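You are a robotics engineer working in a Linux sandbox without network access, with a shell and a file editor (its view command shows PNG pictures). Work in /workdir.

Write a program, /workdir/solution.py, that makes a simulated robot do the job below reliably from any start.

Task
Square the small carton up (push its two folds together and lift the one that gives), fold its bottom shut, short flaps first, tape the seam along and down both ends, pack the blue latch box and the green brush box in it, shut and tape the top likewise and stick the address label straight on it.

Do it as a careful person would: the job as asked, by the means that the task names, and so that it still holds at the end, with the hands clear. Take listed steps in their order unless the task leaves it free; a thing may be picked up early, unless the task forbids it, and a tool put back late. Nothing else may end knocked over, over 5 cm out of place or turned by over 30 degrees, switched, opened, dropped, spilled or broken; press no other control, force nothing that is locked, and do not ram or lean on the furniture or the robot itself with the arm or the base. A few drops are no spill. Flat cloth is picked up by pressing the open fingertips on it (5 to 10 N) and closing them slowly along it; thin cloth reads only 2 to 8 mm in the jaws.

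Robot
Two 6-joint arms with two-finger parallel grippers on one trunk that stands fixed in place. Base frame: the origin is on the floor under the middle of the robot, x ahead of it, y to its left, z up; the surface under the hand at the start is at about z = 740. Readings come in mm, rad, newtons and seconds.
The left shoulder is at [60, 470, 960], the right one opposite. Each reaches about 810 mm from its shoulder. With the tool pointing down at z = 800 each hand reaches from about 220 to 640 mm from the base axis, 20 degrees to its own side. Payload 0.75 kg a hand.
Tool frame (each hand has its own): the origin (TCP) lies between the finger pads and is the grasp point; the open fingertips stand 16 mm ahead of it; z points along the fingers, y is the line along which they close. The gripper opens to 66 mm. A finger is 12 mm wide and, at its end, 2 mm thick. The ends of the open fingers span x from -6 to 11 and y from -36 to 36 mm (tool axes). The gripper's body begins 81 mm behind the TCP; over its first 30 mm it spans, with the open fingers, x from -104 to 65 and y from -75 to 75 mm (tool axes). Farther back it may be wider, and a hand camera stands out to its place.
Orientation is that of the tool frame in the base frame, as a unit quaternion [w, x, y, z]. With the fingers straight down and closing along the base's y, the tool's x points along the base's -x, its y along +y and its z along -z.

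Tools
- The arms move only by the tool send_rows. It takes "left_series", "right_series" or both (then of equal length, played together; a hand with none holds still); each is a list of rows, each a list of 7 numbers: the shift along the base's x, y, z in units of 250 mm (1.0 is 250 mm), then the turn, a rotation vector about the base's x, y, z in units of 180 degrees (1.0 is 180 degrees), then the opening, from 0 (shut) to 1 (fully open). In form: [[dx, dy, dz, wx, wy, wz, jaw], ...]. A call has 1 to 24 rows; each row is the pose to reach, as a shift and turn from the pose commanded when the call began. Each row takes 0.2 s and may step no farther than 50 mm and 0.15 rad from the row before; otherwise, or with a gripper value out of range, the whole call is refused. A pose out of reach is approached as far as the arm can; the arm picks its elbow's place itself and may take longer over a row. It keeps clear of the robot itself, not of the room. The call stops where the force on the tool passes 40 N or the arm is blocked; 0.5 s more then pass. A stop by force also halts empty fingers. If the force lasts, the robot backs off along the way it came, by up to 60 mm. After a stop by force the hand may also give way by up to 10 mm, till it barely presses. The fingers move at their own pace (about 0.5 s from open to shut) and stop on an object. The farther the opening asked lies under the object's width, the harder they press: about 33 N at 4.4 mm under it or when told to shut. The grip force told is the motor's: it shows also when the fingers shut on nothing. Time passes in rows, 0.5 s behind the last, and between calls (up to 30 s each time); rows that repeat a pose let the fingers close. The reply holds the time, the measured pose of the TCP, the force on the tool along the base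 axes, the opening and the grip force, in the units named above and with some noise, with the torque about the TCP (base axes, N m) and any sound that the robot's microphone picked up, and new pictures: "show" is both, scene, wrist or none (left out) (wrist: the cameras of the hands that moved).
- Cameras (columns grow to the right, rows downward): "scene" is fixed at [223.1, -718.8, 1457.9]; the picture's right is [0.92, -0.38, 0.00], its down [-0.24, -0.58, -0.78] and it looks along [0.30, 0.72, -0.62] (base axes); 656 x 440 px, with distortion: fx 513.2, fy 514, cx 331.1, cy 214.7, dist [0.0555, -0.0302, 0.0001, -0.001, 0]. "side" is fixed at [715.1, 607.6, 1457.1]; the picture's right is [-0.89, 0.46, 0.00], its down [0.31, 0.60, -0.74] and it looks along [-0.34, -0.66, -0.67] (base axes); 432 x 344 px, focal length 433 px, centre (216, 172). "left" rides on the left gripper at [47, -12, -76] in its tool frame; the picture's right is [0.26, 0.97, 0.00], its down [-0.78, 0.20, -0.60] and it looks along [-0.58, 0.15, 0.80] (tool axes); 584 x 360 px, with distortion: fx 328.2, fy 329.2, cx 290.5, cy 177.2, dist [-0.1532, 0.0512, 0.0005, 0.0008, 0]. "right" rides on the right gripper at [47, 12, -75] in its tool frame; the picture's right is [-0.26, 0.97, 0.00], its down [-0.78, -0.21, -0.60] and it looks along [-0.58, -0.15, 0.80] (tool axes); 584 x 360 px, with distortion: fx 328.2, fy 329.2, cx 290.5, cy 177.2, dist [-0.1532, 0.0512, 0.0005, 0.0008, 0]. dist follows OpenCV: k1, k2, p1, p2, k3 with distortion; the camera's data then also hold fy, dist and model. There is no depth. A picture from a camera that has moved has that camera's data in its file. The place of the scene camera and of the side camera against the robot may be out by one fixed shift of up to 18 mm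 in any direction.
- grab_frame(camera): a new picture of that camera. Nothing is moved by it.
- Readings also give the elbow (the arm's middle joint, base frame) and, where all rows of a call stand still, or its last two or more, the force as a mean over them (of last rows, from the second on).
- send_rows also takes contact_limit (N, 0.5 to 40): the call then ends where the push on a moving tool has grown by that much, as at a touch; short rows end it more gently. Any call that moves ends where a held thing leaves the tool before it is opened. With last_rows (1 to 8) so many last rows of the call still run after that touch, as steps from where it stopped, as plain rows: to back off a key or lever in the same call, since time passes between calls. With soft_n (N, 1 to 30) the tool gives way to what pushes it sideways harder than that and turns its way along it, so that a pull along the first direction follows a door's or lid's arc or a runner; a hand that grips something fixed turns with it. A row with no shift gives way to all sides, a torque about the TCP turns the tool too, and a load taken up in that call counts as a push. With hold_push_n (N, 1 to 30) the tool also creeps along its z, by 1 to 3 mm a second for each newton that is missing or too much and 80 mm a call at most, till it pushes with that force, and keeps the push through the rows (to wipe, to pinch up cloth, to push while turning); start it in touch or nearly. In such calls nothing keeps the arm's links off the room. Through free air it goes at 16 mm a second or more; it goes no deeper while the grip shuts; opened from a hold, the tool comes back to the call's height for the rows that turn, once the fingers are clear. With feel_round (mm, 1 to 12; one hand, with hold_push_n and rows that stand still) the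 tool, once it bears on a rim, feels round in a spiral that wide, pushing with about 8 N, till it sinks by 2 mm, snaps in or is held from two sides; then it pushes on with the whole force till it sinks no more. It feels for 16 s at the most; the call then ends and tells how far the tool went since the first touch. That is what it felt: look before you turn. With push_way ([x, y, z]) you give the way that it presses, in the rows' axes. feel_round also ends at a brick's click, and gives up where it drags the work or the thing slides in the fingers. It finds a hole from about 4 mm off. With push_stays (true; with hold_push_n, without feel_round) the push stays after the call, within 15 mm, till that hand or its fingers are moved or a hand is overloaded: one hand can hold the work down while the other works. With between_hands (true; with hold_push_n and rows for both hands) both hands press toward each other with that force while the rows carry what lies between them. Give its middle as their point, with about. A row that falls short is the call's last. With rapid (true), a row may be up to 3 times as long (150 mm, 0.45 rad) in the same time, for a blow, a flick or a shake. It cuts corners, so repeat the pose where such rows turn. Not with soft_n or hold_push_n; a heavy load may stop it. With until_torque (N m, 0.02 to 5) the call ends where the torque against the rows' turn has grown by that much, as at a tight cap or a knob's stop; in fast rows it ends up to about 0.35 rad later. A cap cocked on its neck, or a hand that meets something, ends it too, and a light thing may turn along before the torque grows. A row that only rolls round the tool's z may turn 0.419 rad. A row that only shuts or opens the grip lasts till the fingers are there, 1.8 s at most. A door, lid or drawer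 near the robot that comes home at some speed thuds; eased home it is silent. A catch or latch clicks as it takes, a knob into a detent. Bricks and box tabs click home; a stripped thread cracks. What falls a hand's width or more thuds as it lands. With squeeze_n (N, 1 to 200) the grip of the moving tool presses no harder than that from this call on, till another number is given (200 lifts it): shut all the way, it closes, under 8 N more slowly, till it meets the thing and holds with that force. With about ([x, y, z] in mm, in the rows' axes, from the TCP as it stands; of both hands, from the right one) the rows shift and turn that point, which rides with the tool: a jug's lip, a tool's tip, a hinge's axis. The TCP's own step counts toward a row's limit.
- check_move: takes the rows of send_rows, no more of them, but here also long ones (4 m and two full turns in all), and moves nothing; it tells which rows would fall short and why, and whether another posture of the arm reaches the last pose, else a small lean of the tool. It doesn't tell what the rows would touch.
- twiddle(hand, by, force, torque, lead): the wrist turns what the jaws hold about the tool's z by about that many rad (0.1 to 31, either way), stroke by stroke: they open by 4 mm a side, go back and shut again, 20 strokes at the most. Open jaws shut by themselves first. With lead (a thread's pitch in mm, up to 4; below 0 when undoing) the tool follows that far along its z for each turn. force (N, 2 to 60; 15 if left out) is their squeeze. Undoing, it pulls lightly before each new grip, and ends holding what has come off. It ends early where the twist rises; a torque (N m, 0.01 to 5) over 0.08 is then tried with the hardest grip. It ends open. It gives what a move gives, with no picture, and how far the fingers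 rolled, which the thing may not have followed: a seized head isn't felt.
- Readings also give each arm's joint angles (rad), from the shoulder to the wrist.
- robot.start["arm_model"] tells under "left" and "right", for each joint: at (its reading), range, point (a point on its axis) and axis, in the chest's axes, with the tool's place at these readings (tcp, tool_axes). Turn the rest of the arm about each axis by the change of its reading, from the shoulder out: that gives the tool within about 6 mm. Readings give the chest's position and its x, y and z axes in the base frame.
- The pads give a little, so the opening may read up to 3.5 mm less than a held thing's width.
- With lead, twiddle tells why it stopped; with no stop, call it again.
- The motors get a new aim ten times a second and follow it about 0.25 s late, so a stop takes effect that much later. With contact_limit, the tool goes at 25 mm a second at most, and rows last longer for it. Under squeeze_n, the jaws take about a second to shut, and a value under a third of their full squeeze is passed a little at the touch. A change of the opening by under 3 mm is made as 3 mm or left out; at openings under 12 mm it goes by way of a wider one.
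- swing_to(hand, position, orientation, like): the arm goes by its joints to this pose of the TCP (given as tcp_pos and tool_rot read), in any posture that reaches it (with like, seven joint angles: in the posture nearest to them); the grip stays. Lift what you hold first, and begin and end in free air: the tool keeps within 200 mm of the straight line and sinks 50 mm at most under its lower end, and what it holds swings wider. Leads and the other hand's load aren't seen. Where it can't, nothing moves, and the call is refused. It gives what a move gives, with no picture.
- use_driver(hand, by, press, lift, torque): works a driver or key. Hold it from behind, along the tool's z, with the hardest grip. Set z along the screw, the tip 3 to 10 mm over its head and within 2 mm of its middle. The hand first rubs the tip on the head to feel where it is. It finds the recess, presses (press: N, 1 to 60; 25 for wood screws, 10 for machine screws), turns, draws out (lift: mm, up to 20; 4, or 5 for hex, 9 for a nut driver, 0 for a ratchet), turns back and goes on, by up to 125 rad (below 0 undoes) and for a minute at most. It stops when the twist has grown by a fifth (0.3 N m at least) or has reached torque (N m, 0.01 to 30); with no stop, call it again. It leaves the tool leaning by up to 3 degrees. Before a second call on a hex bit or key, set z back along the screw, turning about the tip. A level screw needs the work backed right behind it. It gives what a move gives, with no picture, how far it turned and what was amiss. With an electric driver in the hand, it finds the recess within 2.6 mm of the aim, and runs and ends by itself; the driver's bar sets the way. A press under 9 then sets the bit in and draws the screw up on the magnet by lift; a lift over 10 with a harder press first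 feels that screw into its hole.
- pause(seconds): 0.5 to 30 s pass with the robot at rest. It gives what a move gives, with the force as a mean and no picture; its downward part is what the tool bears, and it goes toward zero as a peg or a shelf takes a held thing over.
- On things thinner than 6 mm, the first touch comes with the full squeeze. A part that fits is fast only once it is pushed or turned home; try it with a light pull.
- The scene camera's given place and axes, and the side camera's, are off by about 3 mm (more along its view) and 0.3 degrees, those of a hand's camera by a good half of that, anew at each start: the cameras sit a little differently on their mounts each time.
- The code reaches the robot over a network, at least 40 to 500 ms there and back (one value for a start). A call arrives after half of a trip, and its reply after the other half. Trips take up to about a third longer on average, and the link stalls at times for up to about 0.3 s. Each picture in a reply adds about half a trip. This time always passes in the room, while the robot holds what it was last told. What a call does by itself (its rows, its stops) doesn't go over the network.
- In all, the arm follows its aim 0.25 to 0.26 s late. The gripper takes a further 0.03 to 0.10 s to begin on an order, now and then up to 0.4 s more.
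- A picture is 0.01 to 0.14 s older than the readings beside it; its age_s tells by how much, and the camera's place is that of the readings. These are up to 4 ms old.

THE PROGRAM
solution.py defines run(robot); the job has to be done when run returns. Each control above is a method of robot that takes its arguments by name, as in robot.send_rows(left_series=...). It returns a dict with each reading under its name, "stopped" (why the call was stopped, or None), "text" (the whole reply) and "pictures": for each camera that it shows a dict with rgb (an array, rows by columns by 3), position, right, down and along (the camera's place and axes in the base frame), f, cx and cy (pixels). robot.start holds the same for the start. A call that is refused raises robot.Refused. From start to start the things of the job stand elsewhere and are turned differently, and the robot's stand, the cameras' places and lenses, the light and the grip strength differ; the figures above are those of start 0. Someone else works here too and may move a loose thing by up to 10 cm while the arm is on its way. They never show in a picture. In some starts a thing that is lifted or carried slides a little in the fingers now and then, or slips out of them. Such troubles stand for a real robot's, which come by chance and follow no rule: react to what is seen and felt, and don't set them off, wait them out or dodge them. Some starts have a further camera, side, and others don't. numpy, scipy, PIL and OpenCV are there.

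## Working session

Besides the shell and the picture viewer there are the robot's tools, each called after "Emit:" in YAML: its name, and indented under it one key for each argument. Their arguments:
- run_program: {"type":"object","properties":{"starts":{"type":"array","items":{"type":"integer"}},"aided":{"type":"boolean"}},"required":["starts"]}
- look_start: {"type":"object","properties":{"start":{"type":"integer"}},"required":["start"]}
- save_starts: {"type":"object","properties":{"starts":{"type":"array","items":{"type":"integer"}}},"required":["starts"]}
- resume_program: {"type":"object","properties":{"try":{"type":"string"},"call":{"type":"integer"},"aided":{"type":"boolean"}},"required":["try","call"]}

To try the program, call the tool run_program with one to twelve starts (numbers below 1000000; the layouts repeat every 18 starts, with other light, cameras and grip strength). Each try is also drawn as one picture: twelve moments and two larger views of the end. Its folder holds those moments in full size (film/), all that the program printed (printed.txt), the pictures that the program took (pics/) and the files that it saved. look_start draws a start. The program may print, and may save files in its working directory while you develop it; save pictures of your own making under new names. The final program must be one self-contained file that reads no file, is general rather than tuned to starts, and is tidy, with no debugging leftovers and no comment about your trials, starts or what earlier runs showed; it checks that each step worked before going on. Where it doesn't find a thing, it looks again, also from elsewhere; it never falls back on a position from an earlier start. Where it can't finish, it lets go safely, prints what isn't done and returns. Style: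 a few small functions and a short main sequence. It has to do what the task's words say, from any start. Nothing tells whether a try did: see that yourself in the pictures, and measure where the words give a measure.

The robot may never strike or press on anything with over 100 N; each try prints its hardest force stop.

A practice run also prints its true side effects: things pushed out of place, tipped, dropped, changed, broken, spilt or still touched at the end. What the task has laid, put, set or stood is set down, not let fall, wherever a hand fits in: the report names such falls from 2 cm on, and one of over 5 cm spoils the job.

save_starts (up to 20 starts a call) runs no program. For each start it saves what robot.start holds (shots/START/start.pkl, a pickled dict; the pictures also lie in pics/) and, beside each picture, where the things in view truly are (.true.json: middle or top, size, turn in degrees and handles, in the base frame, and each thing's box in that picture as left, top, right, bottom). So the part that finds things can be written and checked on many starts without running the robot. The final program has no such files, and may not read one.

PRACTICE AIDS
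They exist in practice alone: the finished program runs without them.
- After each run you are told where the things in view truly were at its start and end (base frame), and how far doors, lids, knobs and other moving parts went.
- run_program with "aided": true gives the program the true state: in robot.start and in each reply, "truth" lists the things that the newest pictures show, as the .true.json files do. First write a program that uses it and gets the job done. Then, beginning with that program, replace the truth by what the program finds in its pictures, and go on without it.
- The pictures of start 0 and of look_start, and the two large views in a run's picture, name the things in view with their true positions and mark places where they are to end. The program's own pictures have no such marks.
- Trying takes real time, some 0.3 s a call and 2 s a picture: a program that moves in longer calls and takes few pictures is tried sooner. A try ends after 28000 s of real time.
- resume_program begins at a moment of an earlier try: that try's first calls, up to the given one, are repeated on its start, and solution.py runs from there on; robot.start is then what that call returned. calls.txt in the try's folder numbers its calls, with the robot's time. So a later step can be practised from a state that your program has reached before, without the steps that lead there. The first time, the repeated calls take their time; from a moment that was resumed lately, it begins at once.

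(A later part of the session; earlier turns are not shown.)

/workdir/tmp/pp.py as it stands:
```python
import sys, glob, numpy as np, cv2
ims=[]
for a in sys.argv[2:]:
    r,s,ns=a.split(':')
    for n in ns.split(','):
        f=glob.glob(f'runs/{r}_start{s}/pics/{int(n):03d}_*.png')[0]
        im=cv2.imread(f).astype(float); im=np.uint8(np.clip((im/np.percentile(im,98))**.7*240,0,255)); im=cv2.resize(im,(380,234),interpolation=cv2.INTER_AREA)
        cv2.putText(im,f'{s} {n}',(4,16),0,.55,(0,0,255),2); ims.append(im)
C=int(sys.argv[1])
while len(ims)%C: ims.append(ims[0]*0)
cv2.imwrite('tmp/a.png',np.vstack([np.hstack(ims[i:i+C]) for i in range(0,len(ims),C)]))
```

```bash
cd /workdir; cat src/b_sight.py src/c_look.py
```

```text
# ---------------------------------------------------------------- the things' shapes

LONG, WIDE, FLAP, BOARD = 220., 150., 76., 3.5
HINGE = (50.7, 46.7)                     # of the long and of the short flaps, from the carton's middle
ON_FLAPS, ON_BOTTOM = TABLE + 126.3, TABLE + 52.3    # height of the middle of a standing carton
CUBE = grid((0, 1), (0, 1), (0, 1))
EDGES = np.array([(a, a | bit) for a in range(8) for bit in (1, 2, 4) if not a & bit])


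def slab(corner, *sides):
    return corner + CUBE @ np.array(sides)


def cuboid(x, y, z):
    return slab(vec(x[0], y[0], z[0]), (x[1] - x[0]) * X, (y[1] - y[0]) * Y, (z[1] - z[0]) * Z)


def panels(corner_angle, bends, under):
    """Walls and flaps round the carton's middle, long and short in turn; the upper flaps have bends of their own."""
    side = WIDE * flat(corner_angle)
    corners = [-LONG / 2 * X - side / 2, LONG / 2 * X - side / 2, LONG / 2 * X + side / 2, -LONG / 2 * X + side / 2]
    for i, (a, b) in enumerate(zip(corners, corners[1:] + corners[:1])):
        along, half = unit(b - a), HINGE[i % 2]
        out = np.cross(along, Z)
        yield slab(a - half * Z, b - a, 2 * half * Z, BOARD * out)
        for up, bend in ((Z, bends[i]), (-Z, under)):
            c, s, _ = flat(bend)
            yield slab(a + 3 * along + half * up, b - a - 6 * along, FLAP * (c * up - s * out), BOARD * (c * out + s * up))


def lying(corner_angle):
    """The carton on its front wall, round the middle of that wall; its length points to the fold that rises."""
    solids = np.array(list(panels(corner_angle, (0, 0, 0, 0), 0))) + WIDE / 2 * flat(corner_angle)
    return solids[..., [0, 2, 1]] + (TABLE + BOARD) * Z


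def standing(level):
    def shape(corner_angle=90, *bends):
        return np.array(list(panels(corner_angle, bends or (0, 0, 0, 0), 0 if level == ON_FLAPS else 90))) + level * Z
    return shape


def plain(length, width, low, high):
    return lambda: cuboid((-length / 2, length / 2), (-width / 2, width / 2), (low, high))[None]


def tape_gun():
    """Handle and roll, round the roller; the length points from the handle to the roller."""
    roll = [cuboid((-53, 53), (-10.5, 10.5), (745, 793)) @ rot(Z, a) + vec(-104, 59, 0) for a in np.arange(8) * 22.5]
    return np.array(roll + [cuboid((-295, -172), (23, 43), (754, 784))])


def held_gun():
    """The same round the middle of the roller, with the tape that runs from the roll round the roller."""
    roller = [cuboid((-12, 12), (-5, 5), (-24, 24)) @ rot(Z, a) for a in np.arange(4) * 45]
    return np.vstack([tape_gun() - 769 * Z, roller, [slab(vec(-113, 6, -24), vec(111, -18, 0), Y, 48 * Z)]])


def toppled(roll, rise):
    """The gun rolled about its length, with its roller's end raised."""
    solids = (tape_gun() - 769 * Z) @ (rot(Y, -rise) @ rot(X, roll)).T
    return solids + (TABLE - solids[..., 2].min()) * Z


def leaflet():
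    return slab(vec(-210, -96, TABLE), 420 * X, vec(0, 135, 265), Y)[None]


def placed(solids, x, y, heading):
    return solids @ rz(math.radians(heading)).T + vec(x, y, 0)


def made(kind, place, angles=()):
    """A thing of a kind at an x, y and heading; the angles are the further numbers of its shape."""
    return Thing((*place[:2], kind.level), place[2], np.ptp(kind.shape(*angles), axis=(0, 1)) / 2, kind, angles)


def solids_of(thing):
    return placed(thing.kind.shape(*thing.angles), *thing.place)


def bounds(thing):
    solids = thing.kind.shape(*thing.angles)
    return Thing(placed(solids.min(axis=(0, 1)) + thing.half, *thing.place), thing.heading, thing.half)


CARTON = 'carton'
FLAP_STATES = [(90, long, right, long, left) for long, right, left in
               ((0, 0, 0), (-40, 0, 0), (-40, 92, 0), (-40, 0, 92), (-40, 92, 92), (52, 92, 92), (90, 90, 90))]
Kind = collections.namedtuple('Kind', 'name colours shape level distance states outline like', defaults=[(), 130, ()])
BLUE = Kind('blue box', 'blue/table tan', plain(95, 50, TABLE, TABLE + 40), TABLE + 20, 240)
GREEN = Kind('green box', 'green/table tan', plain(85, 45, TABLE, TABLE + 32), TABLE + 16, 240)
LABEL = Kind('label', 'paper/table grey tan', plain(114, 76, 814.6, 815), 815, 240, like=['leaflet'])
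STUCK = Kind('stuck label', 'white/tan orange', plain(114, 76, ON_BOTTOM + 52.4, ON_BOTTOM + 52.8), ON_BOTTOM + 52.6, 300)
GUN = Kind('tape gun', 'yellow orange tan/table', tape_gun, TABLE + 29, 340, outline=280, like=['leaflet', CARTON])
OVERTURNED = GUN._replace(shape=lambda: toppled(180, -3))
ON_ROLL, ON_ROLLER = GUN._replace(shape=lambda: toppled(-90, 21)), GUN._replace(shape=lambda: toppled(90, 0))
HELD_GUN = 'yellow orange tan/table grey white'
LEAFLET = Kind('leaflet', 'white/table grey', leaflet, TABLE, 450)
LYING = Kind(CARTON, 'tan/table', lying, TABLE + BOARD, 430, [(2,), (30,), (60,), (90,), (120,)], 500)
INVERTED = Kind(CARTON, 'tan orange/table grey', standing(ON_FLAPS), ON_FLAPS, 400, FLAP_STATES, 500)
UPRIGHT = Kind(CARTON, 'tan orange/table grey', standing(ON_BOTTOM), ON_BOTTOM, 400, FLAP_STATES, 500)


# ---------------------------------------------------------------- pictures

COLOURS = {'table': (-0.27, 0.13), 'grey': (-0.08, -0.03), 'tan': (0.11, -0.25), 'blue': (-0.62, 0.48),
           'green': (-0.65, -0.33), 'yellow': (0.16, -0.95), 'orange': (0.33, -0.7)}    # log(R/G), log(B/G)
SIZE, FOCAL = (680, 420), 328.
FINGER = np.vstack([grid((-6, 11), (0, 2), [TIP]), grid((-36, 30), (0, 30), [-72])])


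class View:
    """A picture of a hand's camera, undistorted and sorted by colour."""

    def __init__(self, arm, picture):
        R = axes_of(picture) @ arm.lens[1].T
        self.arm, self.askew = arm, np.zeros(6)
        self.q = inverse(arm.hand, (picture['position'] - R @ arm.lens[0], R), arm.q, REACH + 2)
        self.aim()
        own = np.array([[picture['f'], 0, picture['cx']], [0, picture['fy'], picture['cy']], [0, 0, 1]])
        new = np.array([[FOCAL, 0, SIZE[0] / 2], [0, FOCAL, SIZE[1] / 2], [0, 0, 1]])
        maps = cv2.initUndistortRectifyMap(own, vec(*picture['dist']), None, new, SIZE, cv2.CV_32FC1)
        smooth = cv2.GaussianBlur(np.float32(picture['rgb']) + 8, (0, 0), 0.8)
        rgb = cv2.remap(smooth, *maps, cv2.INTER_LINEAR, borderValue=(np.nan,) * 3)
        p, R = forward(arm.hand, self.q + arm.offset)
        fingers = self.draw([p + (FINGER + arm.gap / 2 * Y) * (1, side, 1) @ R.T for side in (1, -1)])
        self.free = np.isfinite(rgb[..., 0]) & (cv2.dilate(fingers, np.ones((11, 11))) == 0)
        self.rgb = np.nan_to_num(rgb, nan=8)
        tint = np.log(self.rgb[..., ::2] / self.rgb[..., 1:2])
        table = self.free & (np.linalg.norm(tint - COLOURS['table'], axis=2) < 0.13) & (self.rgb[..., 1] > 55)
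        if table.sum() > 5000:
            arm.casts.append([*np.median(tint[table], axis=0) - COLOURS['table'], np.percentile(self.rgb[table][:, 1], 70)])
        *cast, level = np.median(arm.casts or [(0, 0, 130)], axis=0)
        tint, self.bright = tint - cast, self.rgb[..., 1] / level
        kind = np.argmin([np.linalg.norm(tint - c, axis=2) for c in COLOURS.values()], axis=0)
        kind[(self.bright > 0.7) & (tint[..., 1] > 0.29)] = list(COLOURS).index('blue')    # a sheen makes it paler
        self.shows = {name: self.free & (kind == i) for i, name in enumerate(COLOURS)}
        self.shows['white'] = self.shows['grey'] & (self.bright > 0.85)
        self.shows['grey'] &= ~self.shows['white'] & (self.rgb[..., 1] > 24)
        for name in ('blue', 'green'):
            self.fill(name)
        self.shows['paper'] = (self.shows['white'] | self.shows['grey']) & patches(self.shows['white'])    # print and shadows too

    def fill(self, colour):
        """Gives the stickers and print on a box the colour of the box."""
        mask = patches(self.shows[colour])
        for name in ('table', 'grey', 'white', 'tan'):
            self.shows[name] &= ~mask
        self.shows[colour] |= self.free & mask

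    def aim(self):
        """Works out where the camera truly was."""
        p, R = forward(self.arm.hand, self.q + self.arm.offset)
        askew = self.arm.askew + self.askew
        self.place, self.axes = p + R @ (self.arm.lens[0] + askew[:3]), R @ self.arm.lens[1] @ turn(askew[3:])

    def project(self, points):
        local = (points - self.place) @ self.axes
        return FOCAL * local[..., :2] / np.maximum(local[..., 2:], 10) + np.divide(SIZE, 2)

    def draw(self, solids):
        mask = np.zeros(SIZE[::-1], np.uint8)
        for corners in self.project(np.array(solids)):
            cv2.fillConvexPoly(mask, cv2.convexHull(np.int32(np.round(corners * 8))), 1, shift=3)
        return mask

    def evidence(self, colours):
        """For colours given as 'own/background': 1 where the picture shows the former, -1 for the latter, else 0."""
        own, background = (sum(self.shows[c] for c in part.split()) for part in colours.split('/'))
        return np.float32(own - background)

    def edges(self, solids, evidence, reach):
        """Points of the solids' outline (as corners and weights), its normals and where the picture shows it."""
        corners = solids.reshape(-1, 3)
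        ends = (8 * np.arange(len(solids))[:, None, None] + EDGES).reshape(-1, 2)
        counts = (np.linalg.norm(corners[ends[:, 0]] - corners[ends[:, 1]], axis=1) / 7).astype(int)
        share = np.concatenate([(np.arange(n) + 0.5) / n for n in counts if n])[:, None]
        ends = np.repeat(ends, counts, axis=0)
        a, b = corners[ends[:, 0]], corners[ends[:, 1]]
        pixels = self.project(a + share * (b - a))
        normals = (self.project(a + (share + 0.01) * (b - a)) - pixels)[:, ::-1] * (1, -1)
        normals /= np.linalg.norm(normals, axis=1, keepdims=True) + 1e-9
        mask = self.draw(solids)
        normals *= (sample(mask, pixels - 1.8 * normals) - sample(mask, pixels + 1.8 * normals))[:, None]
        on = np.flatnonzero(normals.any(axis=1))
        run = np.arange(-reach - 5, reach + 5.1, 0.5)
        total = np.cumsum(sample(evidence, pixels[on, None] + run[:, None] * normals[on, None], 1), axis=1)
        step = (2 * total[:, 10:-10] - total[:, :-20] - total[:, 20:]) / 10
        best = (step - 0.2 * np.abs(run[10:-10]) / reach).argmax(axis=1) if len(on) else on
        found = step[np.arange(len(on)), best] > 1.4
        on, out = on[found], run[10 + best[found], None] + 0.25
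        return ends[on], share[on], normals[on], pixels[on] + out * normals[on]

    def misfit(self, solids, edges):
        ends, share, normals, seen = edges
        a, b = solids.reshape(-1, 3)[ends.T]
        return ((self.project(a + share * (b - a)) - seen) * normals).sum(axis=1)


def patches(mask):
    """The convex hulls of a mask's larger patches."""
    hulls = np.zeros(SIZE[::-1], np.uint8)
    for contour in cv2.findContours(np.uint8(mask), cv2.RETR_EXTERNAL, cv2.CHAIN_APPROX_SIMPLE)[0]:
        if cv2.contourArea(contour) > 100:
            cv2.fillConvexPoly(hulls, cv2.convexHull(contour), 1)
    return hulls > 0


def sample(image, pixels, order=0):
    return map_coordinates(image, [pixels[..., 1], pixels[..., 0]], order=order, output=np.float32)


def fit(views, colours, shape, guess, spread, reaches=(25, 12, 6)):
    """The numbers, near the guess, with which shape lies on the edges in the pictures."""
    evidence, x = [view.evidence(colours) for view in views], np.zeros(len(guess))
    for reach in reaches:
        solids = shape(guess + x * spread)
        edges = [view.edges(solids, e, reach) for view, e in zip(views, evidence)]

        def residuals(x):
            solids = shape(guess + x * spread)
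            r = np.concatenate([view.misfit(solids, e) for view, e in zip(views, edges)]) / (reach / 4)
            return np.r_[np.sign(r) * np.sqrt(np.log1p(r * r)) * 0.7, x]

        x = least_squares(residuals, x, max_nfev=8).x
    shape(guess + x * spread)
    return guess + x * spread


def hunt(views, colours, solids, xs, ys, headings):
    """The place on a grid at which the solids' points fall on their colours and those round them do not."""
    middles = solids.mean(axis=1, keepdims=True)
    inner = (0.55 * solids[:, None] + 0.35 * solids[:, :, None] + 0.1 * middles[:, None]).reshape(-1, 3)
    inner = inner[np.random.default_rng(0).permutation(len(inner))[:120]]
    low, high = solids.min(axis=(0, 1)), solids.max(axis=(0, 1))
    rim = np.array([low + (high - low) * (a, b, 1) + (2 * a - 1, 2 * b - 1, 0) * vec(20, 20, 0)
                    for a, b in grid(*[np.linspace(0, 1, 5)] * 2) if a in (0, 1) or b in (0, 1)])
    places, scores = grid(xs, ys, [0])[:, None], np.zeros((len(headings), len(xs) * len(ys)))
    for view in views:
        evidence = view.evidence(colours)
        for score, heading in zip(scores, headings):
            inside, outside = (sample(evidence, view.project(places + placed(p, 0, 0, heading))) for p in (inner, rim))
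            score += inside.mean(axis=1) - np.maximum(outside, 0).mean(axis=1)
    h, i = np.unravel_index(scores.argmax(), scores.shape)
    return vec(*places[i, 0, :2], headings[h])


def agreement(views, colours, solids):
    """How well the pictures show the solids (1 at best), and how many mm of their outline they confirm."""
    inside, confirmed = [], 0
    for view in views:
        evidence = view.evidence(colours)
        inside.append(evidence[view.draw(solids) > 0])
        confirmed += 7 * (np.abs(view.misfit(solids, view.edges(solids, evidence, 4))) < 2.5).sum()
    inside = np.concatenate(inside)
    return inside.sum() / (np.abs(inside).sum() + 200), confirmed


def spill(views, colours, solids):
    """The share of a band round the solids that has their own colour."""
    band = []
    for view in views:
        near, far = (cv2.dilate(view.draw(solids), np.ones((n, n))) for n in (7, 23))
        band.append(view.evidence(colours)[(far > near) & view.free])
    return np.mean(np.concatenate([*band, [0]]) > 0)


def table_edges(views):
    """Where the table begins in front of the robot, and where it ends on the left: a sharp step with no table beyond."""
    def edge(run, points):
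        votes, voters = 0, 20
        for view in views:
            images = np.log(view.rgb[..., 1]), 1. * view.free, 1. * (view.shows['table'] & (view.bright > 0.5))
            shade, free, table = (sample(image, view.project(points)).reshape(len(run), -1) for image in images)
            step = np.abs(shade[:-4] - shade[2:-2]) > 0.15
            votes = votes + (step * table[:-4] * free[2:-2] - 0.25 * table[4:]).sum(axis=1)
            voters = voters + free[2:-2].sum(axis=1)
        return run[1 + (votes / voters).argmax()]

    xs, ys = np.arange(400, 150, -4), np.arange(100, 600, 4)
    front = edge(xs, grid(xs, range(-300, 200, 10), [TABLE]))
    return front, edge(ys, grid(ys, range(front + 20, 640, 10), [TABLE])[:, [1, 0, 2]])
# ---------------------------------------------------------------- finding things

def look_poses(b, hand, target, distance, leans, sides):
    """Free poses from which a hand's camera has the target above and between the fingers."""
    lens, axes = b.arm[hand].lens
    sight = frame(axes @ vec(0, -0.15, 1), axes[:, 1])
    for lean, side, roll in grid(leans, sides, range(0, 360, 30)):
        ray = tilt(bearing(target - SHOULDER[hand]) + side, lean, roll)
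        pose = tip(target - distance * ray[:, 2], ray @ sight.T, lens)
        if b.room(hand, pose) > 25 and inverse(hand, pose)[2] < 2.45:
            yield pose


def snap(b, hand):
    return View(b.arm[hand], b.robot.grab_frame(camera=hand)['pictures'][hand])


def side_toward(hand, target, way):
    """How far from the line from its shoulder a hand must look at a target to look along a way."""
    return nearest(bearing(way) - bearing(target - SHOULDER[hand]), 0, 360)


def look(b, hands, target, distance, lean=0, side=0, slack=30):
    """Pictures of a place; a hand that cannot look as steeply as asked looks more aslant."""
    goals = {}
    for hand, more in itertools.product(hands, (0, 15, 30, 45)):
        if hand not in goals:
            poses = list(look_poses(b, hand, target, distance + more, [lean + more], [side, side - slack, side + slack]))
            if poses:
                goals[hand] = min(poses, key=lambda p: np.abs(inverse(hand, p) - b.arm[hand].aim) @ (3, 3, 3, 1, 1, 0.7))
    if goals:
        b.travel(goals, {h: 1 for h in goals})
    return [snap(b, h) for h in goals]


def note(b, thing):
    """Enters a thing as found, and among the obstacles."""
    b.found[thing.kind.name] = thing
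    if thing.kind is LEAFLET:
        b.things.update({f'leaflet {i}': thing.block((0, -11 * i, 22 + 44 * i), (210, 97 - 11 * i, 22)) for i in range(6)})
    elif thing.kind is LABEL:
        b.things.update(label=bounds(thing), feeder=thing.block((26, 0, -38), (60, 61, 38)))
    else:
        b.things[thing.kind.name] = bounds(thing)
    return thing


def apart(b, views, kind):
    """The pictures without the known things whose colours are like those of a kind."""
    views = [copy.copy(view) for view in views]
    for view, name in itertools.product(views, kind.like):
        clear = cv2.dilate(view.draw(solids_of(b.found[name])), np.ones((15, 15))) == 0
        view.shows = {colour: mask & clear for colour, mask in view.shows.items()}
    return views


def match(views, guess):
    """The thing as the pictures show it near a guess, and whether they bear it out."""
    kind, n = guess.kind, len(guess.angles)
    x = fit(views, kind.colours, lambda x: placed(kind.shape(*x[3:]), *x[:3]),
            np.r_[guess.place, guess.angles], vec(15, 15, 8, 8, 15, 15, 15, 15)[:3 + n])
    thing = made(kind, x[:3], x[3:])
    inside, outline = agreement(views, kind.colours, solids_of(thing))
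    filled = inside > 0.85 if kind.name == CARTON else inside > 0.65 and spill(views, kind.colours, solids_of(thing)) < 0.25
    return thing, filled and outline > kind.outline


def clearest(views, finds):
    return max(finds, key=lambda find: (find[1], agreement(views, find[0].kind.colours, solids_of(find[0]))[1]))


def search(views, kind, xs, ys, headings):
    """As match, for a thing that may be anywhere within ranges of x, y and heading."""
    places = (hunt(views, kind.colours, kind.shape(), np.arange(*xs, 12), np.arange(*ys, 12), some)
              for some in np.array_split(np.arange(*headings, 9), 3))
    return clearest(views, [match(views, made(kind, place)) for place in places])


def recognise(views, guess):
    """As match, but a thing that is not as it was thought to be is sought round that place, in all its states."""
    kind, (thing, seen) = guess.kind, match(views, guess)
    if seen and np.abs(thing.place - guess.place).max() > 10:
        thing, seen = match(views, thing)
    if seen:
        return thing, seen
    near, turns = np.arange(-150, 151, 10), np.arange(-1, 1, 1 / 12) * (45 if kind.name == CARTON else 180 if kind.name == GUN.name else 90)
    ranges = list(map(np.add, guess.place, (near, near, turns)))
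    return clearest(views, [match(views, made(kind, hunt(views, kind.colours, kind.shape(*angles), *ranges), angles))
                            for angles in kind.states or [guess.angles]])


def locate(b, hands, guess):
    """Looks for a thing near a guess, from elsewhere too if need be."""
    target = vec(*bounds(note(b, guess)).centre[:2], guess.centre[2])
    for farther, lean, side in ((0, 0, 0), (80, 15, 40), (140, 15, -40)):
        views = look(b, hands, target, guess.kind.distance + farther, lean + 30 * (len(hands) - 1), side)
        thing, seen = recognise(apart(b, views, guess.kind), guess) if views else (guess, False)
        if seen:
            return note(b, thing)
    raise Failed(f'the {guess.kind.name} is not to be seen as it should be')


def approach(b, hand, thing, hover, jaw=1):
    """Brings a hand to its pose over a thing and makes sure that the thing still lies there; if not, it follows."""
    for within in (6, 9, 12, 15):
        b.travel({hand: hover(thing)}, {hand: jaw})
        b.trim(hand)
        views = apart(b, [snap(b, hand)], thing.kind)
        shown, seen = match(views, thing)
        if seen and np.abs(shown.place - thing.place).max() < within:
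            return note(b, shown)
        if not seen and agreement(views, thing.kind.colours, solids_of(thing))[0] > 0.9:
            return thing
        shown, seen = recognise(views, thing)
        b.shift({hand: 60 * Z})
        thing = locate(b, [hand], shown if seen else thing)
    raise Failed(f'the {thing.kind.name} does not stay where it is seen')


def find_gun(b):
    """Finds the fallen gun, however it lies, round where it was last but not far beyond where it belongs."""
    limit = solids_of(b.fallen[GUN.name])[..., 1].min() - 70
    middle, views = np.clip(b.found[GUN.name].centre, (430, limit + 250, TABLE), (560, -50, TABLE)), []
    for spot in ((-80, -170, 0), (110, -120, 0), (-20, 130, 0)):
        views += look(b, ['right'], middle + spot, 470, 10 * b.tries)
    for reach in (360, 220):
        shown, (x, y, _) = apart(b, views, GUN), middle
        gun, _ = clearest(shown, [search(shown, kind, (x - reach, x + reach), (max(limit, y - reach), y + reach), (-180, 180))
                                  for kind in (GUN, OVERTURNED, ON_ROLL, ON_ROLLER)])
        middle = bounds(note(b, gun)).centre
        views += look(b, ['right'], middle, 330, 15, 90 - reach / 3)
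    return locate(b, ['right'], gun)


def calibration_views(b, hand, carton):
    """Pictures of the flat carton from postures as unlike as can be."""
    spots = ((75, 0, 400), (75 - 150 * SIDE[hand], 90, 260), (75 - 150 * SIDE[hand], -90, 280))
    poses = [p for a, c, far in spots for p in look_poses(b, hand, carton.at(a, c), far, (0, 20, 35), (-60, 0, 60))]
    if len(poses) < 20:
        poses += look_poses(b, hand, carton.at(*spots[1][:2]), 420, (40, 50), (-60, 0, 60))
    check(poses, 'the carton lies too far off')
    joints = np.array([inverse(hand, p) for p in poses]) * (2, 2, 2, 1, 1.5, 0.7)
    picks, views = [np.linalg.norm(joints - joints.mean(axis=0), axis=1).argmin()], []
    while len(picks) < 7:
        picks.append(np.linalg.norm(joints[:, None] - joints[picks], axis=2).min(axis=1).argmax())
    while picks:
        picks.sort(key=lambda i: -np.abs(inverse(hand, poses[i]) - b.arm[hand].aim).max())
        b.travel({hand: poses[picks.pop()]})
        views.append(snap(b, hand))
    b.home(hand)
    return views


def calibrate(b, views, guess):
    """Finds the flat carton together with how far each joint's reading and each camera's mount are off."""
    solids, arms = lying(2), list(b.arm.values())

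    def shape(x):
        for arm, (offset, askew) in zip(arms, x[3:].reshape(2, 2, 6)):
            arm.aim, arm.offset, arm.askew = arm.aim + offset - arm.offset, offset, askew
        for view in views:
            view.aim()
        return placed(solids, *x[:3])

    errors = np.r_[np.radians([1, 0.6, 0.6, 2.5, 2.5, 2.5]), [1.2] * 3, np.radians([0.17] * 3)]
    x = fit(views, LYING.colours, shape, np.r_[guess, np.zeros(24)], np.r_[40, 40, 10, errors, errors], (50, 30, 15, 8, 5))
    shown = [agreement([view], LYING.colours, shape(x)) for view in views]
    good = [view.arm.hand for view, (inside, outline) in zip(views, shown) if inside > 0.95 and outline > 250]
    check(min(map(good.count, HANDS)) >= 5 and len(good) >= 0.85 * sum(outline > 250 for _, outline in shown),
          'the flat carton is not to be seen clearly')
    return made(LYING, x, [2])


def sweep(b):
    """Pictures of the whole table, each time from a little elsewhere."""
    views, lean = [], 10 * (b.tries % 3)
    for hand, spots in (('right', ((480, -560), (420, -220))), ('left', ((450, 200), (300, 230), (380, -20)))):
        for spot in spots:
            views += look(b, [hand], vec(*spot, TABLE), 450, lean)
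        b.home(hand)
    return views


def survey(b):
    """Calibrates the arms on the flat carton and finds everything on the table."""
    b.things.update(near=Thing((450, 0, 778), 0, (250, 900, 38)), far=Thing((900, 0, 870), 0, (270, 900, 140)))
    b.home(*HANDS)
    views = sweep(b)
    place = hunt(views, LYING.colours, lying(2), np.arange(220, 640, 15), np.arange(-380, 130, 15), np.arange(-139, -40, 7))
    for hand in HANDS:
        views += calibration_views(b, hand, made(LYING, place, [2]))
    note(b, calibrate(b, views, place))
    b.front, b.edge = table_edges(views)
    note(b, search(views, LEAFLET, (640, 960), (-520, 100), (-114, -65))[0])
    for kind, *ranges in ((LABEL, (350, 740), (-180, 400), (-60, 61)), (GUN, (420, 880), (-880, -340), (-40, 61)),
                          (BLUE, (200, 720), (-250, 480), (0, 180)), (GREEN, (200, 720), (-250, 480), (0, 180))):
        thing, seen = search(apart(b, views, kind), kind, *ranges)
        note(b, thing if seen else locate(b, ['right' if kind is GUN else 'left'], thing))
    del b.things['near'], b.things['far']
```

```bash
cd /workdir; ls runs/066_start228/pics | head -50 | tr '\n' ' '; echo; ls runs/066_start225/pics | grep png | tr '\n' ' '; echo; ls runs/066_start222/pics | grep png | tail -20| tr '\n' ' '; python3 tmp/pp.py 5 066:228:$(ls runs/066_start228/pics | grep png | sed -n 4,25p | cut -c1-3 | tr '\n' ',' | sed 's/,$//')
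```

```text
000_left.json 000_left.png 000_right.json 000_right.png 000_scene.json 000_scene.png 000_side.json 000_side.png 005_right.json 005_right.png 008_right.json 008_right.png 015_left.json 015_left.png 017_left.json 017_left.png 020_left.json 020_left.png 024_left.json 024_left.png 028_left.json 028_left.png 031_left.json 031_left.png 034_left.json 034_left.png 043_left.json 043_left.png 046_left.json 046_left.png 048_left.json 048_left.png 054_right.json 054_right.png 056_right.json 056_right.png 059_right.json 059_right.png 063_right.json 063_right.png 065_right.json 065_right.png 069_right.json 069_right.png 072_right.json 072_right.png 090_right.json 090_right.png 092_right.json 092_right.png 
000_left.png 000_right.png 000_scene.png 000_side.png 005_right.png 008_right.png 015_left.png 017_left.png 020_left.png 025_left.png 028_left.png 031_left.png 034_left.png 039_left.png 042_left.png 044_left.png 050_right.png 052_right.png 055_right.png 057_right.png 063_right.png 065_right.png 068_right.png 076_left.png 091_left.png 098_left.png 117_left.png 124_left.png 136_left.png 140_left.png 
370_left.png 371_right.png 375_left.png 394_left.png 399_left.png 414_left.png 416_left.png 418_left.png 423_left.png 429_left.png 431_left.png 433_left.png 445_left.png 450_left.png 452_left.png 454_left.png 466_left.png 470_left.png 472_left.png 475_left.png 
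```

View /workdir/tmp/a.png

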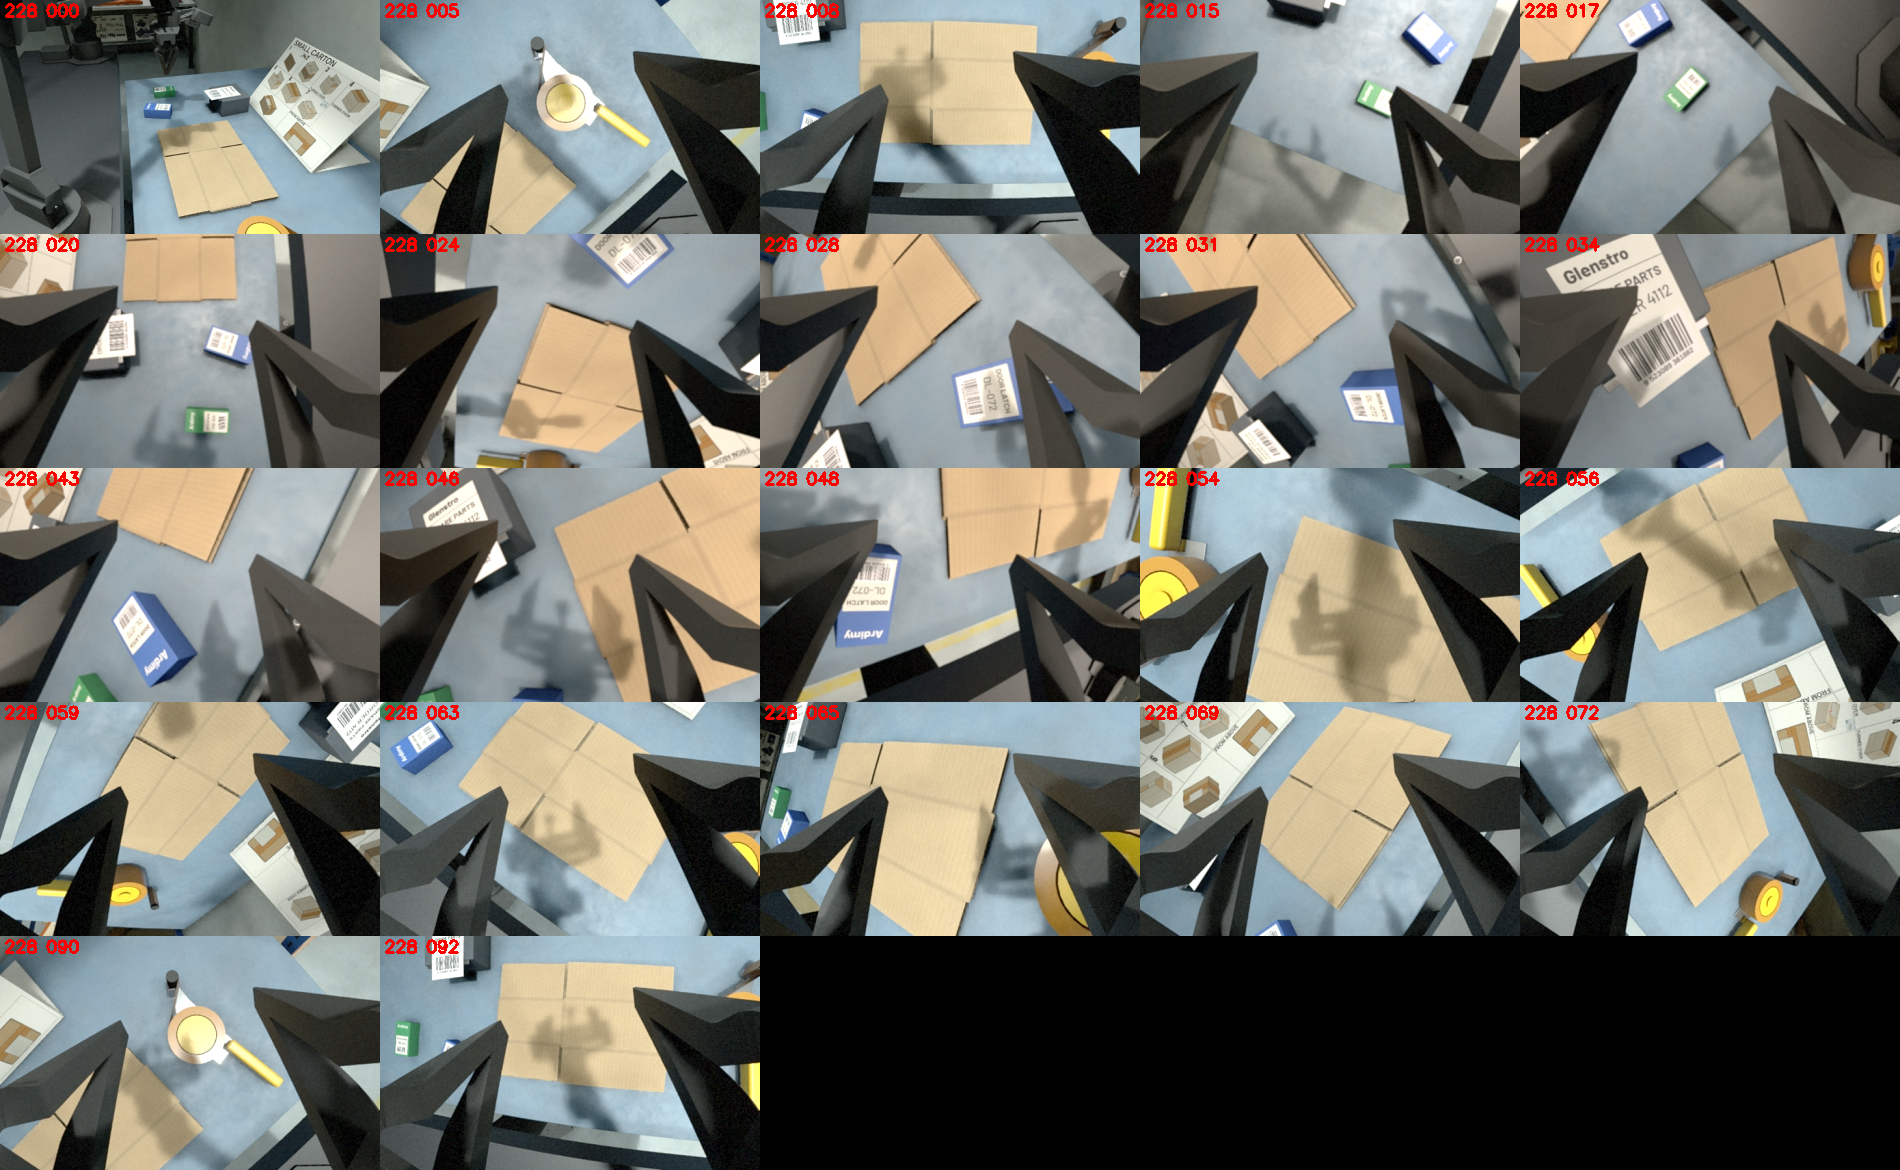

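```bash
cd /workdir; cat src/a_motion.py
```

```text
"""Squares a flat carton up, shuts and tapes its bottom, packs it, shuts and tapes its top and labels it."""
import collections
import contextlib
import copy
import itertools
import math

import cv2
import numpy as np
from scipy.ndimage import map_coordinates
from scipy.optimize import least_squares
from scipy.spatial.transform import Rotation

# Lengths are in mm, forces in N; headings, leans and bends are in degrees, joint angles in rad.
X, Y, Z = np.eye(3)
TABLE = 740.
HANDS = ('left', 'right')
SIDE, OTHER = {'left': 1, 'right': -1}, {'left': 'right', 'right': 'left'}
SHOULDER = {'left': np.array([60., 470., 960.]), 'right': np.array([60., -470., 960.])}
UPPER, CRANK, FORE, HAND, TIP, SPAN = 300., 60., 300., 199.7, 16., 66.
REACH = 603.                             # any farther, and the elbow may snap through
LOW = np.array([-3.05, -1.81, 0.04, -3.05, -1.83, -3.05])
HIGH = np.array([3.05, 1.22, 3.10, 3.05, 2.19, 3.05])
LAG = np.radians([0.16, 0.47, 0.36, 0.13, 0.17, 0.2])         # friction: how far an unloaded joint trails its command
GIVE = np.radians([0.3, 0.26, 0.17, 0.7, 0.5, 3.3]) / 1000    # softness of the joints, per N mm


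class Failed(Exception):
    """A step did not work."""


class Lost(Failed):
    """A thing has slipped out of a hand."""


def check(holds, trouble):
    if not holds:
        raise Failed(trouble)


# ---------------------------------------------------------------- geometry

def vec(*v):
    return np.array(v, float)


def unit(v):
    return np.asarray(v, float) / np.linalg.norm(v)


def flat(heading):
    return vec(math.cos(math.radians(heading)), math.sin(math.radians(heading)), 0)


def bearing(v):
    return math.degrees(math.atan2(v[1], v[0]))


def nearest(heading, wanted, period=180):
    """The equivalent of a heading that lies nearest to the wanted one."""
    return (heading - wanted + period / 2) % period - period / 2 + wanted


def turn(w):
    return cv2.Rodrigues(np.asarray(w, float))[0]


def rot(axis, degrees):
    return turn(unit(axis) * math.radians(degrees))


def rotvec(R):
    return Rotation.from_matrix(R).as_rotvec()


def ry(a):
    return np.array([[math.cos(a), 0, math.sin(a)], [0, 1, 0], [-math.sin(a), 0, math.cos(a)]])


def rz(a):
    return np.array([[math.cos(a), -math.sin(a), 0], [math.sin(a), math.cos(a), 0], [0, 0, 1]])


def frame(z, y):
    """Axes with z along z and y as near to y as can be."""
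    z = unit(z)
    y = unit(y - z * np.dot(y, z))
    return np.column_stack([np.cross(y, z), y, z])


def tilt(heading, lean, roll=0):
    """The tool pointing down, its fingers leaned toward a heading, rolled about itself."""
    return rz(math.radians(heading)) @ ry(math.radians(180 - lean)) @ rz(math.radians(roll))


def tip(point, R, local=TIP * Z):
    """The tool pose that puts the fingertips, or another point of the tool, at a point."""
    return point - R @ local, R


def moved(pose, by):
    return pose[0] + by, pose[1]


def swung(pose, point, R):
    return point + R @ (pose[0] - point), R @ pose[1]


def leaning(toward, lean, y):
    """The tool pointing down with its body leaned toward a direction, closing along y."""
    c, s, _ = flat(lean)
    return frame(-c * Z - s * toward, y)


def blend(a, b, t):
    return a[0] + t * (b[0] - a[0]), turn(t * rotvec(b[1] @ a[1].T)) @ a[1]


def steps(a, b, mm, rad):
    longest = max(np.linalg.norm(b[0] - a[0]) / mm, np.linalg.norm(rotvec(b[1] @ a[1].T)) / rad)
    return max(1, math.ceil(longest - 1e-6))


def grid(*ranges):
    return np.array(list(itertools.product(*ranges)), float)


class Thing:
    """An upright block: its middle, the heading of its length, and half its length, width and height."""

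    def __init__(self, centre, heading, half=(0, 0, 0), kind=None, angles=()):
        self.centre, self.heading, self.half, self.kind, self.angles = vec(*centre), heading, vec(*half), kind, vec(*angles)
        self.along, self.across = flat(heading), flat(heading - 90)
        self.axes = np.array([self.along, self.across, Z])
        self.place = vec(*centre[:2], heading)

    def to(self, place):
        """The same thing at another x, y and heading."""
        return Thing((*place[:2], self.centre[2]), place[2], self.half, self.kind, self.angles)

    def at(self, along, across=0., up=0.):
        return self.centre + vec(along, across, up) @ self.axes

    def local(self, points):
        return (points - self.centre) @ self.axes.T

    def block(self, centre, half):
        return Thing(self.at(*centre), self.heading, half)

    def points(self, n=2):
        return self.centre + grid(*(np.linspace(-h, h, k) for h, k in zip(self.half, (n, n, 2)))) @ self.axes

    def distance(self, points):
        out = np.abs(self.local(points)) - self.half
        return (np.linalg.norm(np.maximum(out, 0), axis=-1) + np.minimum(out.max(axis=-1), 0)).min()


PLINTH = Thing((-130, 0, 730), 0, (300, 700, 100))
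BODY = np.vstack([grid((-25, 25), range(-75, 76, 25), (-81, -111)), grid((-104, -78, -52), (-25, 25), (-81, -125)),
                  grid((40, 65), (-32, 0, 32), (-66, -105)), grid((-32, 32), (-32, 32), (-150, -190, -230))])


def hull(pose, gap):
    """Points on the outside of a hand."""
    fingers = [(x, side * (gap / 2 + 2 + 26 * t), TIP - 97 * t)
               for t in (0, .2, .4, .7) for x in (-6 - 19 * t, 11 + 19 * t) for side in (1, -1)]
    return pose[0] + np.vstack([fingers, BODY]) @ pose[1].T


# ---------------------------------------------------------------- the arms

def forward(hand, q):
    s = -SIDE[hand]
    waist = rz(s * q[0])
    fore = waist @ ry(q[1] + q[2])
    R = fore @ rz(s * q[3]) @ ry(q[4]) @ rz(s * q[5])
    return SHOULDER[hand] + waist @ ry(q[1]) @ vec(CRANK, 0, UPPER) + FORE * fore[:, 2] + HAND * R[:, 2], R


def inverse(hand, pose, near=None, reach=REACH):
    """Joint angles for a pose, nearest to near or else in the usual posture; the wrist stays within a reach of the shoulder."""
    (p, R), s = pose, -SIDE[hand]
    w = p - HAND * R[:, 2] - SHOULDER[hand]
    upper, crank = math.hypot(UPPER, CRANK), math.atan2(CRANK, UPPER)
    d = np.clip(np.linalg.norm(w), 100, reach)
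    bend = math.acos((d * d - upper ** 2 - FORE ** 2) / (2 * upper * FORE))
    lift = math.atan2(math.hypot(w[0], w[1]), w[2]) - math.atan2(FORE * math.sin(bend), upper + FORE * math.cos(bend))
    q = [s * math.atan2(w[1], w[0]), lift - crank, bend + crank]
    M = (rz(s * q[0]) @ ry(q[1] + q[2])).T @ R
    options = [vec(*q, s * math.atan2(k * M[1, 2], k * M[0, 2]), k * math.acos(np.clip(M[2, 2], -1, 1)),
                   s * math.atan2(k * M[2, 1], -k * M[2, 0])) for k in (1, -1)]
    if near is None:
        return options[0]
    return min((o + 2 * math.pi * np.round((near - o) / (2 * math.pi)) for o in options), key=lambda o: np.abs(o - near).sum())


def ease(hand, pose):
    """How far, in about mm, a pose lies from the end of the arm's reach, its joints' limits and a straight wrist."""
    q = inverse(hand, pose)
    reach = np.linalg.norm(pose[0] - HAND * pose[1][:, 2] - SHOULDER[hand])
    return min(REACH - reach, reach - 185, 150 * (q - LOW).min(), 150 * (HIGH - q).min(), 150 * (q[4] - 0.25))


def droop(hand, q):
    """How far the arm's weight turns its joints from where they are told to be."""
    p, R = forward(hand, q)
    return np.radians([0, 0.0027 * math.hypot(*(p - 100 * R[:, 2] - SHOULDER[hand])[:2]), 0.22, 0, 0, 0])


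def give(hand, q, force, local):
    """How far the joints must be told past their angles for a point of the tool to exert a force."""
    if not force.any():
        return np.zeros(6)
    places = [p + R @ local for p, R in (forward(hand, q + d) for d in np.vstack([np.zeros(6), 1e-5 * np.eye(6)]))]
    return GIVE * ((np.array(places[1:]) - places[0]) @ force) / 1e-5


def paced(stops, pace):
    """Joint angles from the first stop through the others, in steps no longer than the pace."""
    return np.vstack([np.linspace(a, b, max(2, math.ceil(np.abs(b - a).max() / pace) + 1))[1:] for a, b in zip(stops, stops[1:])])


def axes_of(picture):
    return np.column_stack([picture[k] for k in ('right', 'down', 'along')])


class Arm:
    """One arm: what it reads (q), how far that is off (offset), where it is to be (aim) and what it was told."""

    def __init__(self, hand, start):
        self.hand, self.offset, self.jaw, self.casts = hand, np.zeros(6), 1., []
        self.drop()
        self.read(start)
        self.settle()
        (p, R), picture = self.reading, start['pictures'][hand]
        self.told = self.told[0], frame(-Z, R[:, 1])
        self.lens, self.askew = (R.T @ (picture['position'] - p), R.T @ axes_of(picture)), np.zeros(6)

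    def read(self, reply):
        w, x, y, z = reply[self.hand + '_tool_rot']
        self.reading = vec(*reply[self.hand + '_tcp_pos']), Rotation.from_quat([x, y, z, w]).as_matrix()
        self.q = inverse(self.hand, self.reading, np.delete(reply[self.hand + '_joint angles'], 2), REACH + 2)
        self.gap, self.squeeze = reply[self.hand + '_finger_gap'], reply[self.hand + '_gripper_force']
        self.torque = 1000 * vec(*reply[self.hand + '_wrist_torque'])

    def drop(self):
        """The hand is empty: it pushes with its fingertips and has no load to bear or to keep clear of things."""
        self.holds, self.origin, self.load = None, None, np.zeros((0, 3))
        self.point, self.weight, self.mass = TIP * Z, 0., np.zeros(3)

    def settle(self):
        """After a stop, the robot counts from where the arm is."""
        self.told = forward(self.hand, self.q - droop(self.hand, self.q))
        self.aim, self.sag, self.push = self.q + self.offset, np.zeros(6), np.zeros(3)

    @property
    def pose(self):
        return forward(self.hand, self.q + self.offset)

    @property
    def goal(self):
        return forward(self.hand, self.aim)

    @property
    def miss(self):
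        return self.pose[0] - self.goal[0]

    def where(self, local=TIP * Z):
        p, R = self.pose
        return p + R @ local

    def commands(self, joints, push):
        """Poses to command for a run of true joint angles, leading each joint by its friction and its load."""
        poses, play, last = [], np.zeros(6), self.aim
        for q, force in zip(joints, np.linspace(self.push, push, len(joints) + 1)[1:]):
            play, last = np.clip(play + (q - last) / math.radians(0.15), -1, 1), q
            rest = q - self.offset + self.sag - droop(self.hand, q)
            rest += give(self.hand, q, force, self.point) + give(self.hand, q, self.weight * Z, self.mass)
            poses.append(forward(self.hand, rest + (LAG + 0.55 * droop(self.hand, q)) * play))
        self.push = push
        return poses + 2 * poses[-1:] + [forward(self.hand, rest)]


class Body:
    """Both arms, moved by true poses among the things on the table."""

    def __init__(self, robot):
        self.robot, self.heard = robot, ''
        self.arm = {h: Arm(h, robot.start) for h in HANDS}
        self.left, self.right = self.arm['left'], self.arm['right']
        self.things, self.found, self.fallen = {'plinth': PLINTH}, {}, {}

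    def take(self, reply):
        self.heard += reply['text'].partition('heard')[2].partition('\n')[0]
        for arm in self.arm.values():
            arm.read(reply)
        return reply['stopped']

    def wait(self, seconds):
        self.take(self.robot.pause(seconds=seconds))

    def grip(self, hand, jaw, **squeeze):
        self.arm[hand].jaw = jaw
        if self.take(self.robot.send_rows(**{hand + '_series': [[0] * 6 + [jaw]] * 4}, **squeeze)):
            self.arm[hand].settle()
        return self.arm[hand].gap

    def take_up(self, hand, name):
        """A thing passes from among the obstacles into a hand."""
        arm = self.arm[hand]
        arm.holds, arm.origin = name, arm.goal
        arm.load = (self.things.pop(name).points(3) - arm.origin[0]) @ arm.origin[1]

    def lose(self, arm):
        """Notes where a thing that has slipped out belongs, and where to look for it."""
        name, thing = arm.holds, self.found[arm.holds]
        self.fallen.setdefault(name, thing)
        self.found[name] = thing.to((*arm.where(arm.point)[:2], thing.heading))
        arm.drop()
        raise Lost(f'the {name} has slipped out of the {arm.hand} hand')

    def release(self, hand, jaw):
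        self.arm[hand].drop()
        self.grip(hand, jaw)

    def send(self, joints, jaws, push):
        """Runs the arms through lists of joint angles, one a row. False if the robot stopped them."""
        arms = [self.arm[h] for h in joints]
        poses = {a: [a.told] + a.commands(joints[a.hand], push[a.hand]) for a in arms}
        rows = {a: [] for a in arms}
        for i in range(1, len(poses[arms[0]])):
            n = max(steps(p[i - 1], p[i], 48, 0.145) for p in poses.values())
            for a in arms:
                rows[a] += [blend(poses[a][i - 1], poses[a][i], k / n) for k in range(1, n + 1)]
        count = len(rows[arms[0]])
        opening = {a: np.interp(range(count), [-1, count - 4], [a.jaw, jaws[a.hand]]) for a in arms}
        for chunk in np.array_split(np.arange(count), math.ceil(count / 24)):
            series = {a.hand + '_series': [[*(rows[a][i][0] - a.told[0]) / 250, *rotvec(rows[a][i][1] @ a.told[1].T) / math.pi,
                                            opening[a][i]] for i in chunk] for a in arms}
            stopped = self.take(self.robot.send_rows(**{k: np.array(v).tolist() for k, v in series.items()}))
            for a in arms:
                a.told, a.jaw = rows[a][chunk[-1]], float(opening[a][chunk[-1]])
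                if stopped:
                    a.settle()
            for a in arms:
                if a.holds and f'({a.hand} hand): the held thing left' in (stopped or ''):
                    self.lose(a)
            if stopped:
                return False
        for a in arms:
            a.aim = joints[a.hand][-1]
        return True

    def play(self, joints, jaws=None, push=None):
        """As send, but no joint goes too fast, and after a stop the arms go on more slowly."""
        jaws = {h: self.arm[h].jaw for h in joints} | (jaws or {})
        push = {h: self.arm[h].push for h in joints} | (push or {})
        path = np.hstack([np.array(q) for q in joints.values()])
        for pace in (0.12, 0.04, 0.02):
            here = np.hstack([self.arm[h].aim for h in joints])
            path = paced([here, *path], pace)
            if self.send(dict(zip(joints, np.hsplit(path, len(joints)))), jaws, push):
                return
            here = np.hstack([self.arm[h].aim for h in joints])
            path = path[np.abs(path - here).sum(axis=1).argmin():]
        raise Failed('an arm is blocked')

    def move(self, ways, speed=30, jaws=None, push=None):
        """Takes each hand straight from pose to pose of its list, both in step; speed is in mm a row."""
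        ways = {h: [self.arm[h].goal] + (w if isinstance(w, list) else [w]) for h, w in ways.items()}
        joints = {h: [self.arm[h].aim] for h in ways}
        for i in range(1, min(map(len, ways.values()))):
            n = max(steps(w[i - 1], w[i], speed, min(0.12, speed / 120)) for w in ways.values())
            for h, w in ways.items():
                for k in range(1, n + 1):
                    joints[h].append(np.clip(inverse(h, blend(w[i - 1], w[i], k / n), joints[h][-1]), LOW, HIGH))
        self.play({h: q[1:] for h, q in joints.items()}, jaws, push)

    def shift(self, by, speed=20, jaws=None, push=None):
        self.move({h: moved(self.arm[h].goal, d) for h, d in by.items()}, speed, jaws, push)

    def clearance(self, points, ignore=()):
        return min(thing.distance(points) for name, thing in self.things.items() if name not in ignore)

    def room(self, hand, pose, gap=SPAN, ignore=()):
        """The least margin, in mm, of a hand at a pose: to its arm's limits, to the table and to the things."""
        points = hull(pose, gap)
        return min(ease(hand, pose), points[16:, 2].min() - TABLE + 10, self.clearance(points, ignore))

    def route(self, hand, pose):
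        """Joint angles from where the arm is to a pose, going over the things as low as is safe."""
        def points(q):
            p, R = forward(hand, q)
            return np.vstack([hull((p, R), SPAN), p + self.arm[hand].load @ R.T])

        def lifted(q, level):
            higher = moved(forward(hand, q), max(0, level - points(q)[:, 2].min()) * Z)
            return np.clip(inverse(hand, higher, q, REACH - 15), LOW + 0.05, HIGH - 0.05)

        def margin(path):
            return min(min(self.clearance(p), p[:, 2].min() - TABLE) for p in map(points, path))

        ends, paths = [self.arm[hand].aim, np.clip(inverse(hand, pose), LOW, HIGH)], []
        for level in (0, 850, 900, 950, 1000, 1040, 1080):
            stops = [ends[0], lifted(ends[0], level), lifted(ends[1], level), ends[1]]
            paths.append(paced(stops[:1] + stops, 0.06 if len(self.arm[hand].load) else 0.11))
            if margin(paths[-1]) > min(25, margin(ends) - 2):
                return paths[-1]
        return max(paths, key=margin)

    def settle_strays(self, hands):
        """An arm that has stayed far from its aim goes on from where it is. Gives those arms."""
        strays = [arm for arm in map(self.arm.get, hands) if np.abs(arm.q + arm.offset - arm.aim).max() > 0.12]
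        for arm in strays:
            arm.settle()
        return strays

    def travel(self, goals, jaws=None):
        """Takes hands through free air to poses, by their joints."""
        for hand in goals:
            self.arm[hand].sag *= 0.5
        self.settle_strays(goals)
        for _ in range(3):
            paths = {h: self.route(h, pose) for h, pose in goals.items()}
            times = np.linspace(0, 1, max(map(len, paths.values())))[1:]
            joints = {h: np.column_stack([np.interp(times, np.linspace(0, 1, len(p)), q) for q in p.T]) for h, p in paths.items()}
            self.play(joints, jaws, {h: np.zeros(3) for h in goals})
            if not self.settle_strays(goals):
                return
        raise Failed('an arm does not get where it is sent')

    def trim(self, *hands):
        """In free air: brings the hands onto their goals; what a second attempt leaves is learned as sag."""
        for gain in (0, 0.6, 0.6):
            off = [self.arm[h] for h in hands if np.linalg.norm(self.arm[h].miss) > 2]
            if not off:
                return
            aims = {arm.hand: arm.aim[None] for arm in off}
            for arm in off:
                arm.sag = np.clip(arm.sag + gain * (arm.aim - arm.q - arm.offset), -0.03, 0.03)
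                arm.aim = arm.q + arm.offset
            self.play(aims)

    def home(self, *hands):
        self.travel({h: tip(vec(310, 370 * SIDE[h], 1000), tilt(-25 * SIDE[h], 10)) for h in hands}, {h: 1 for h in hands})
```

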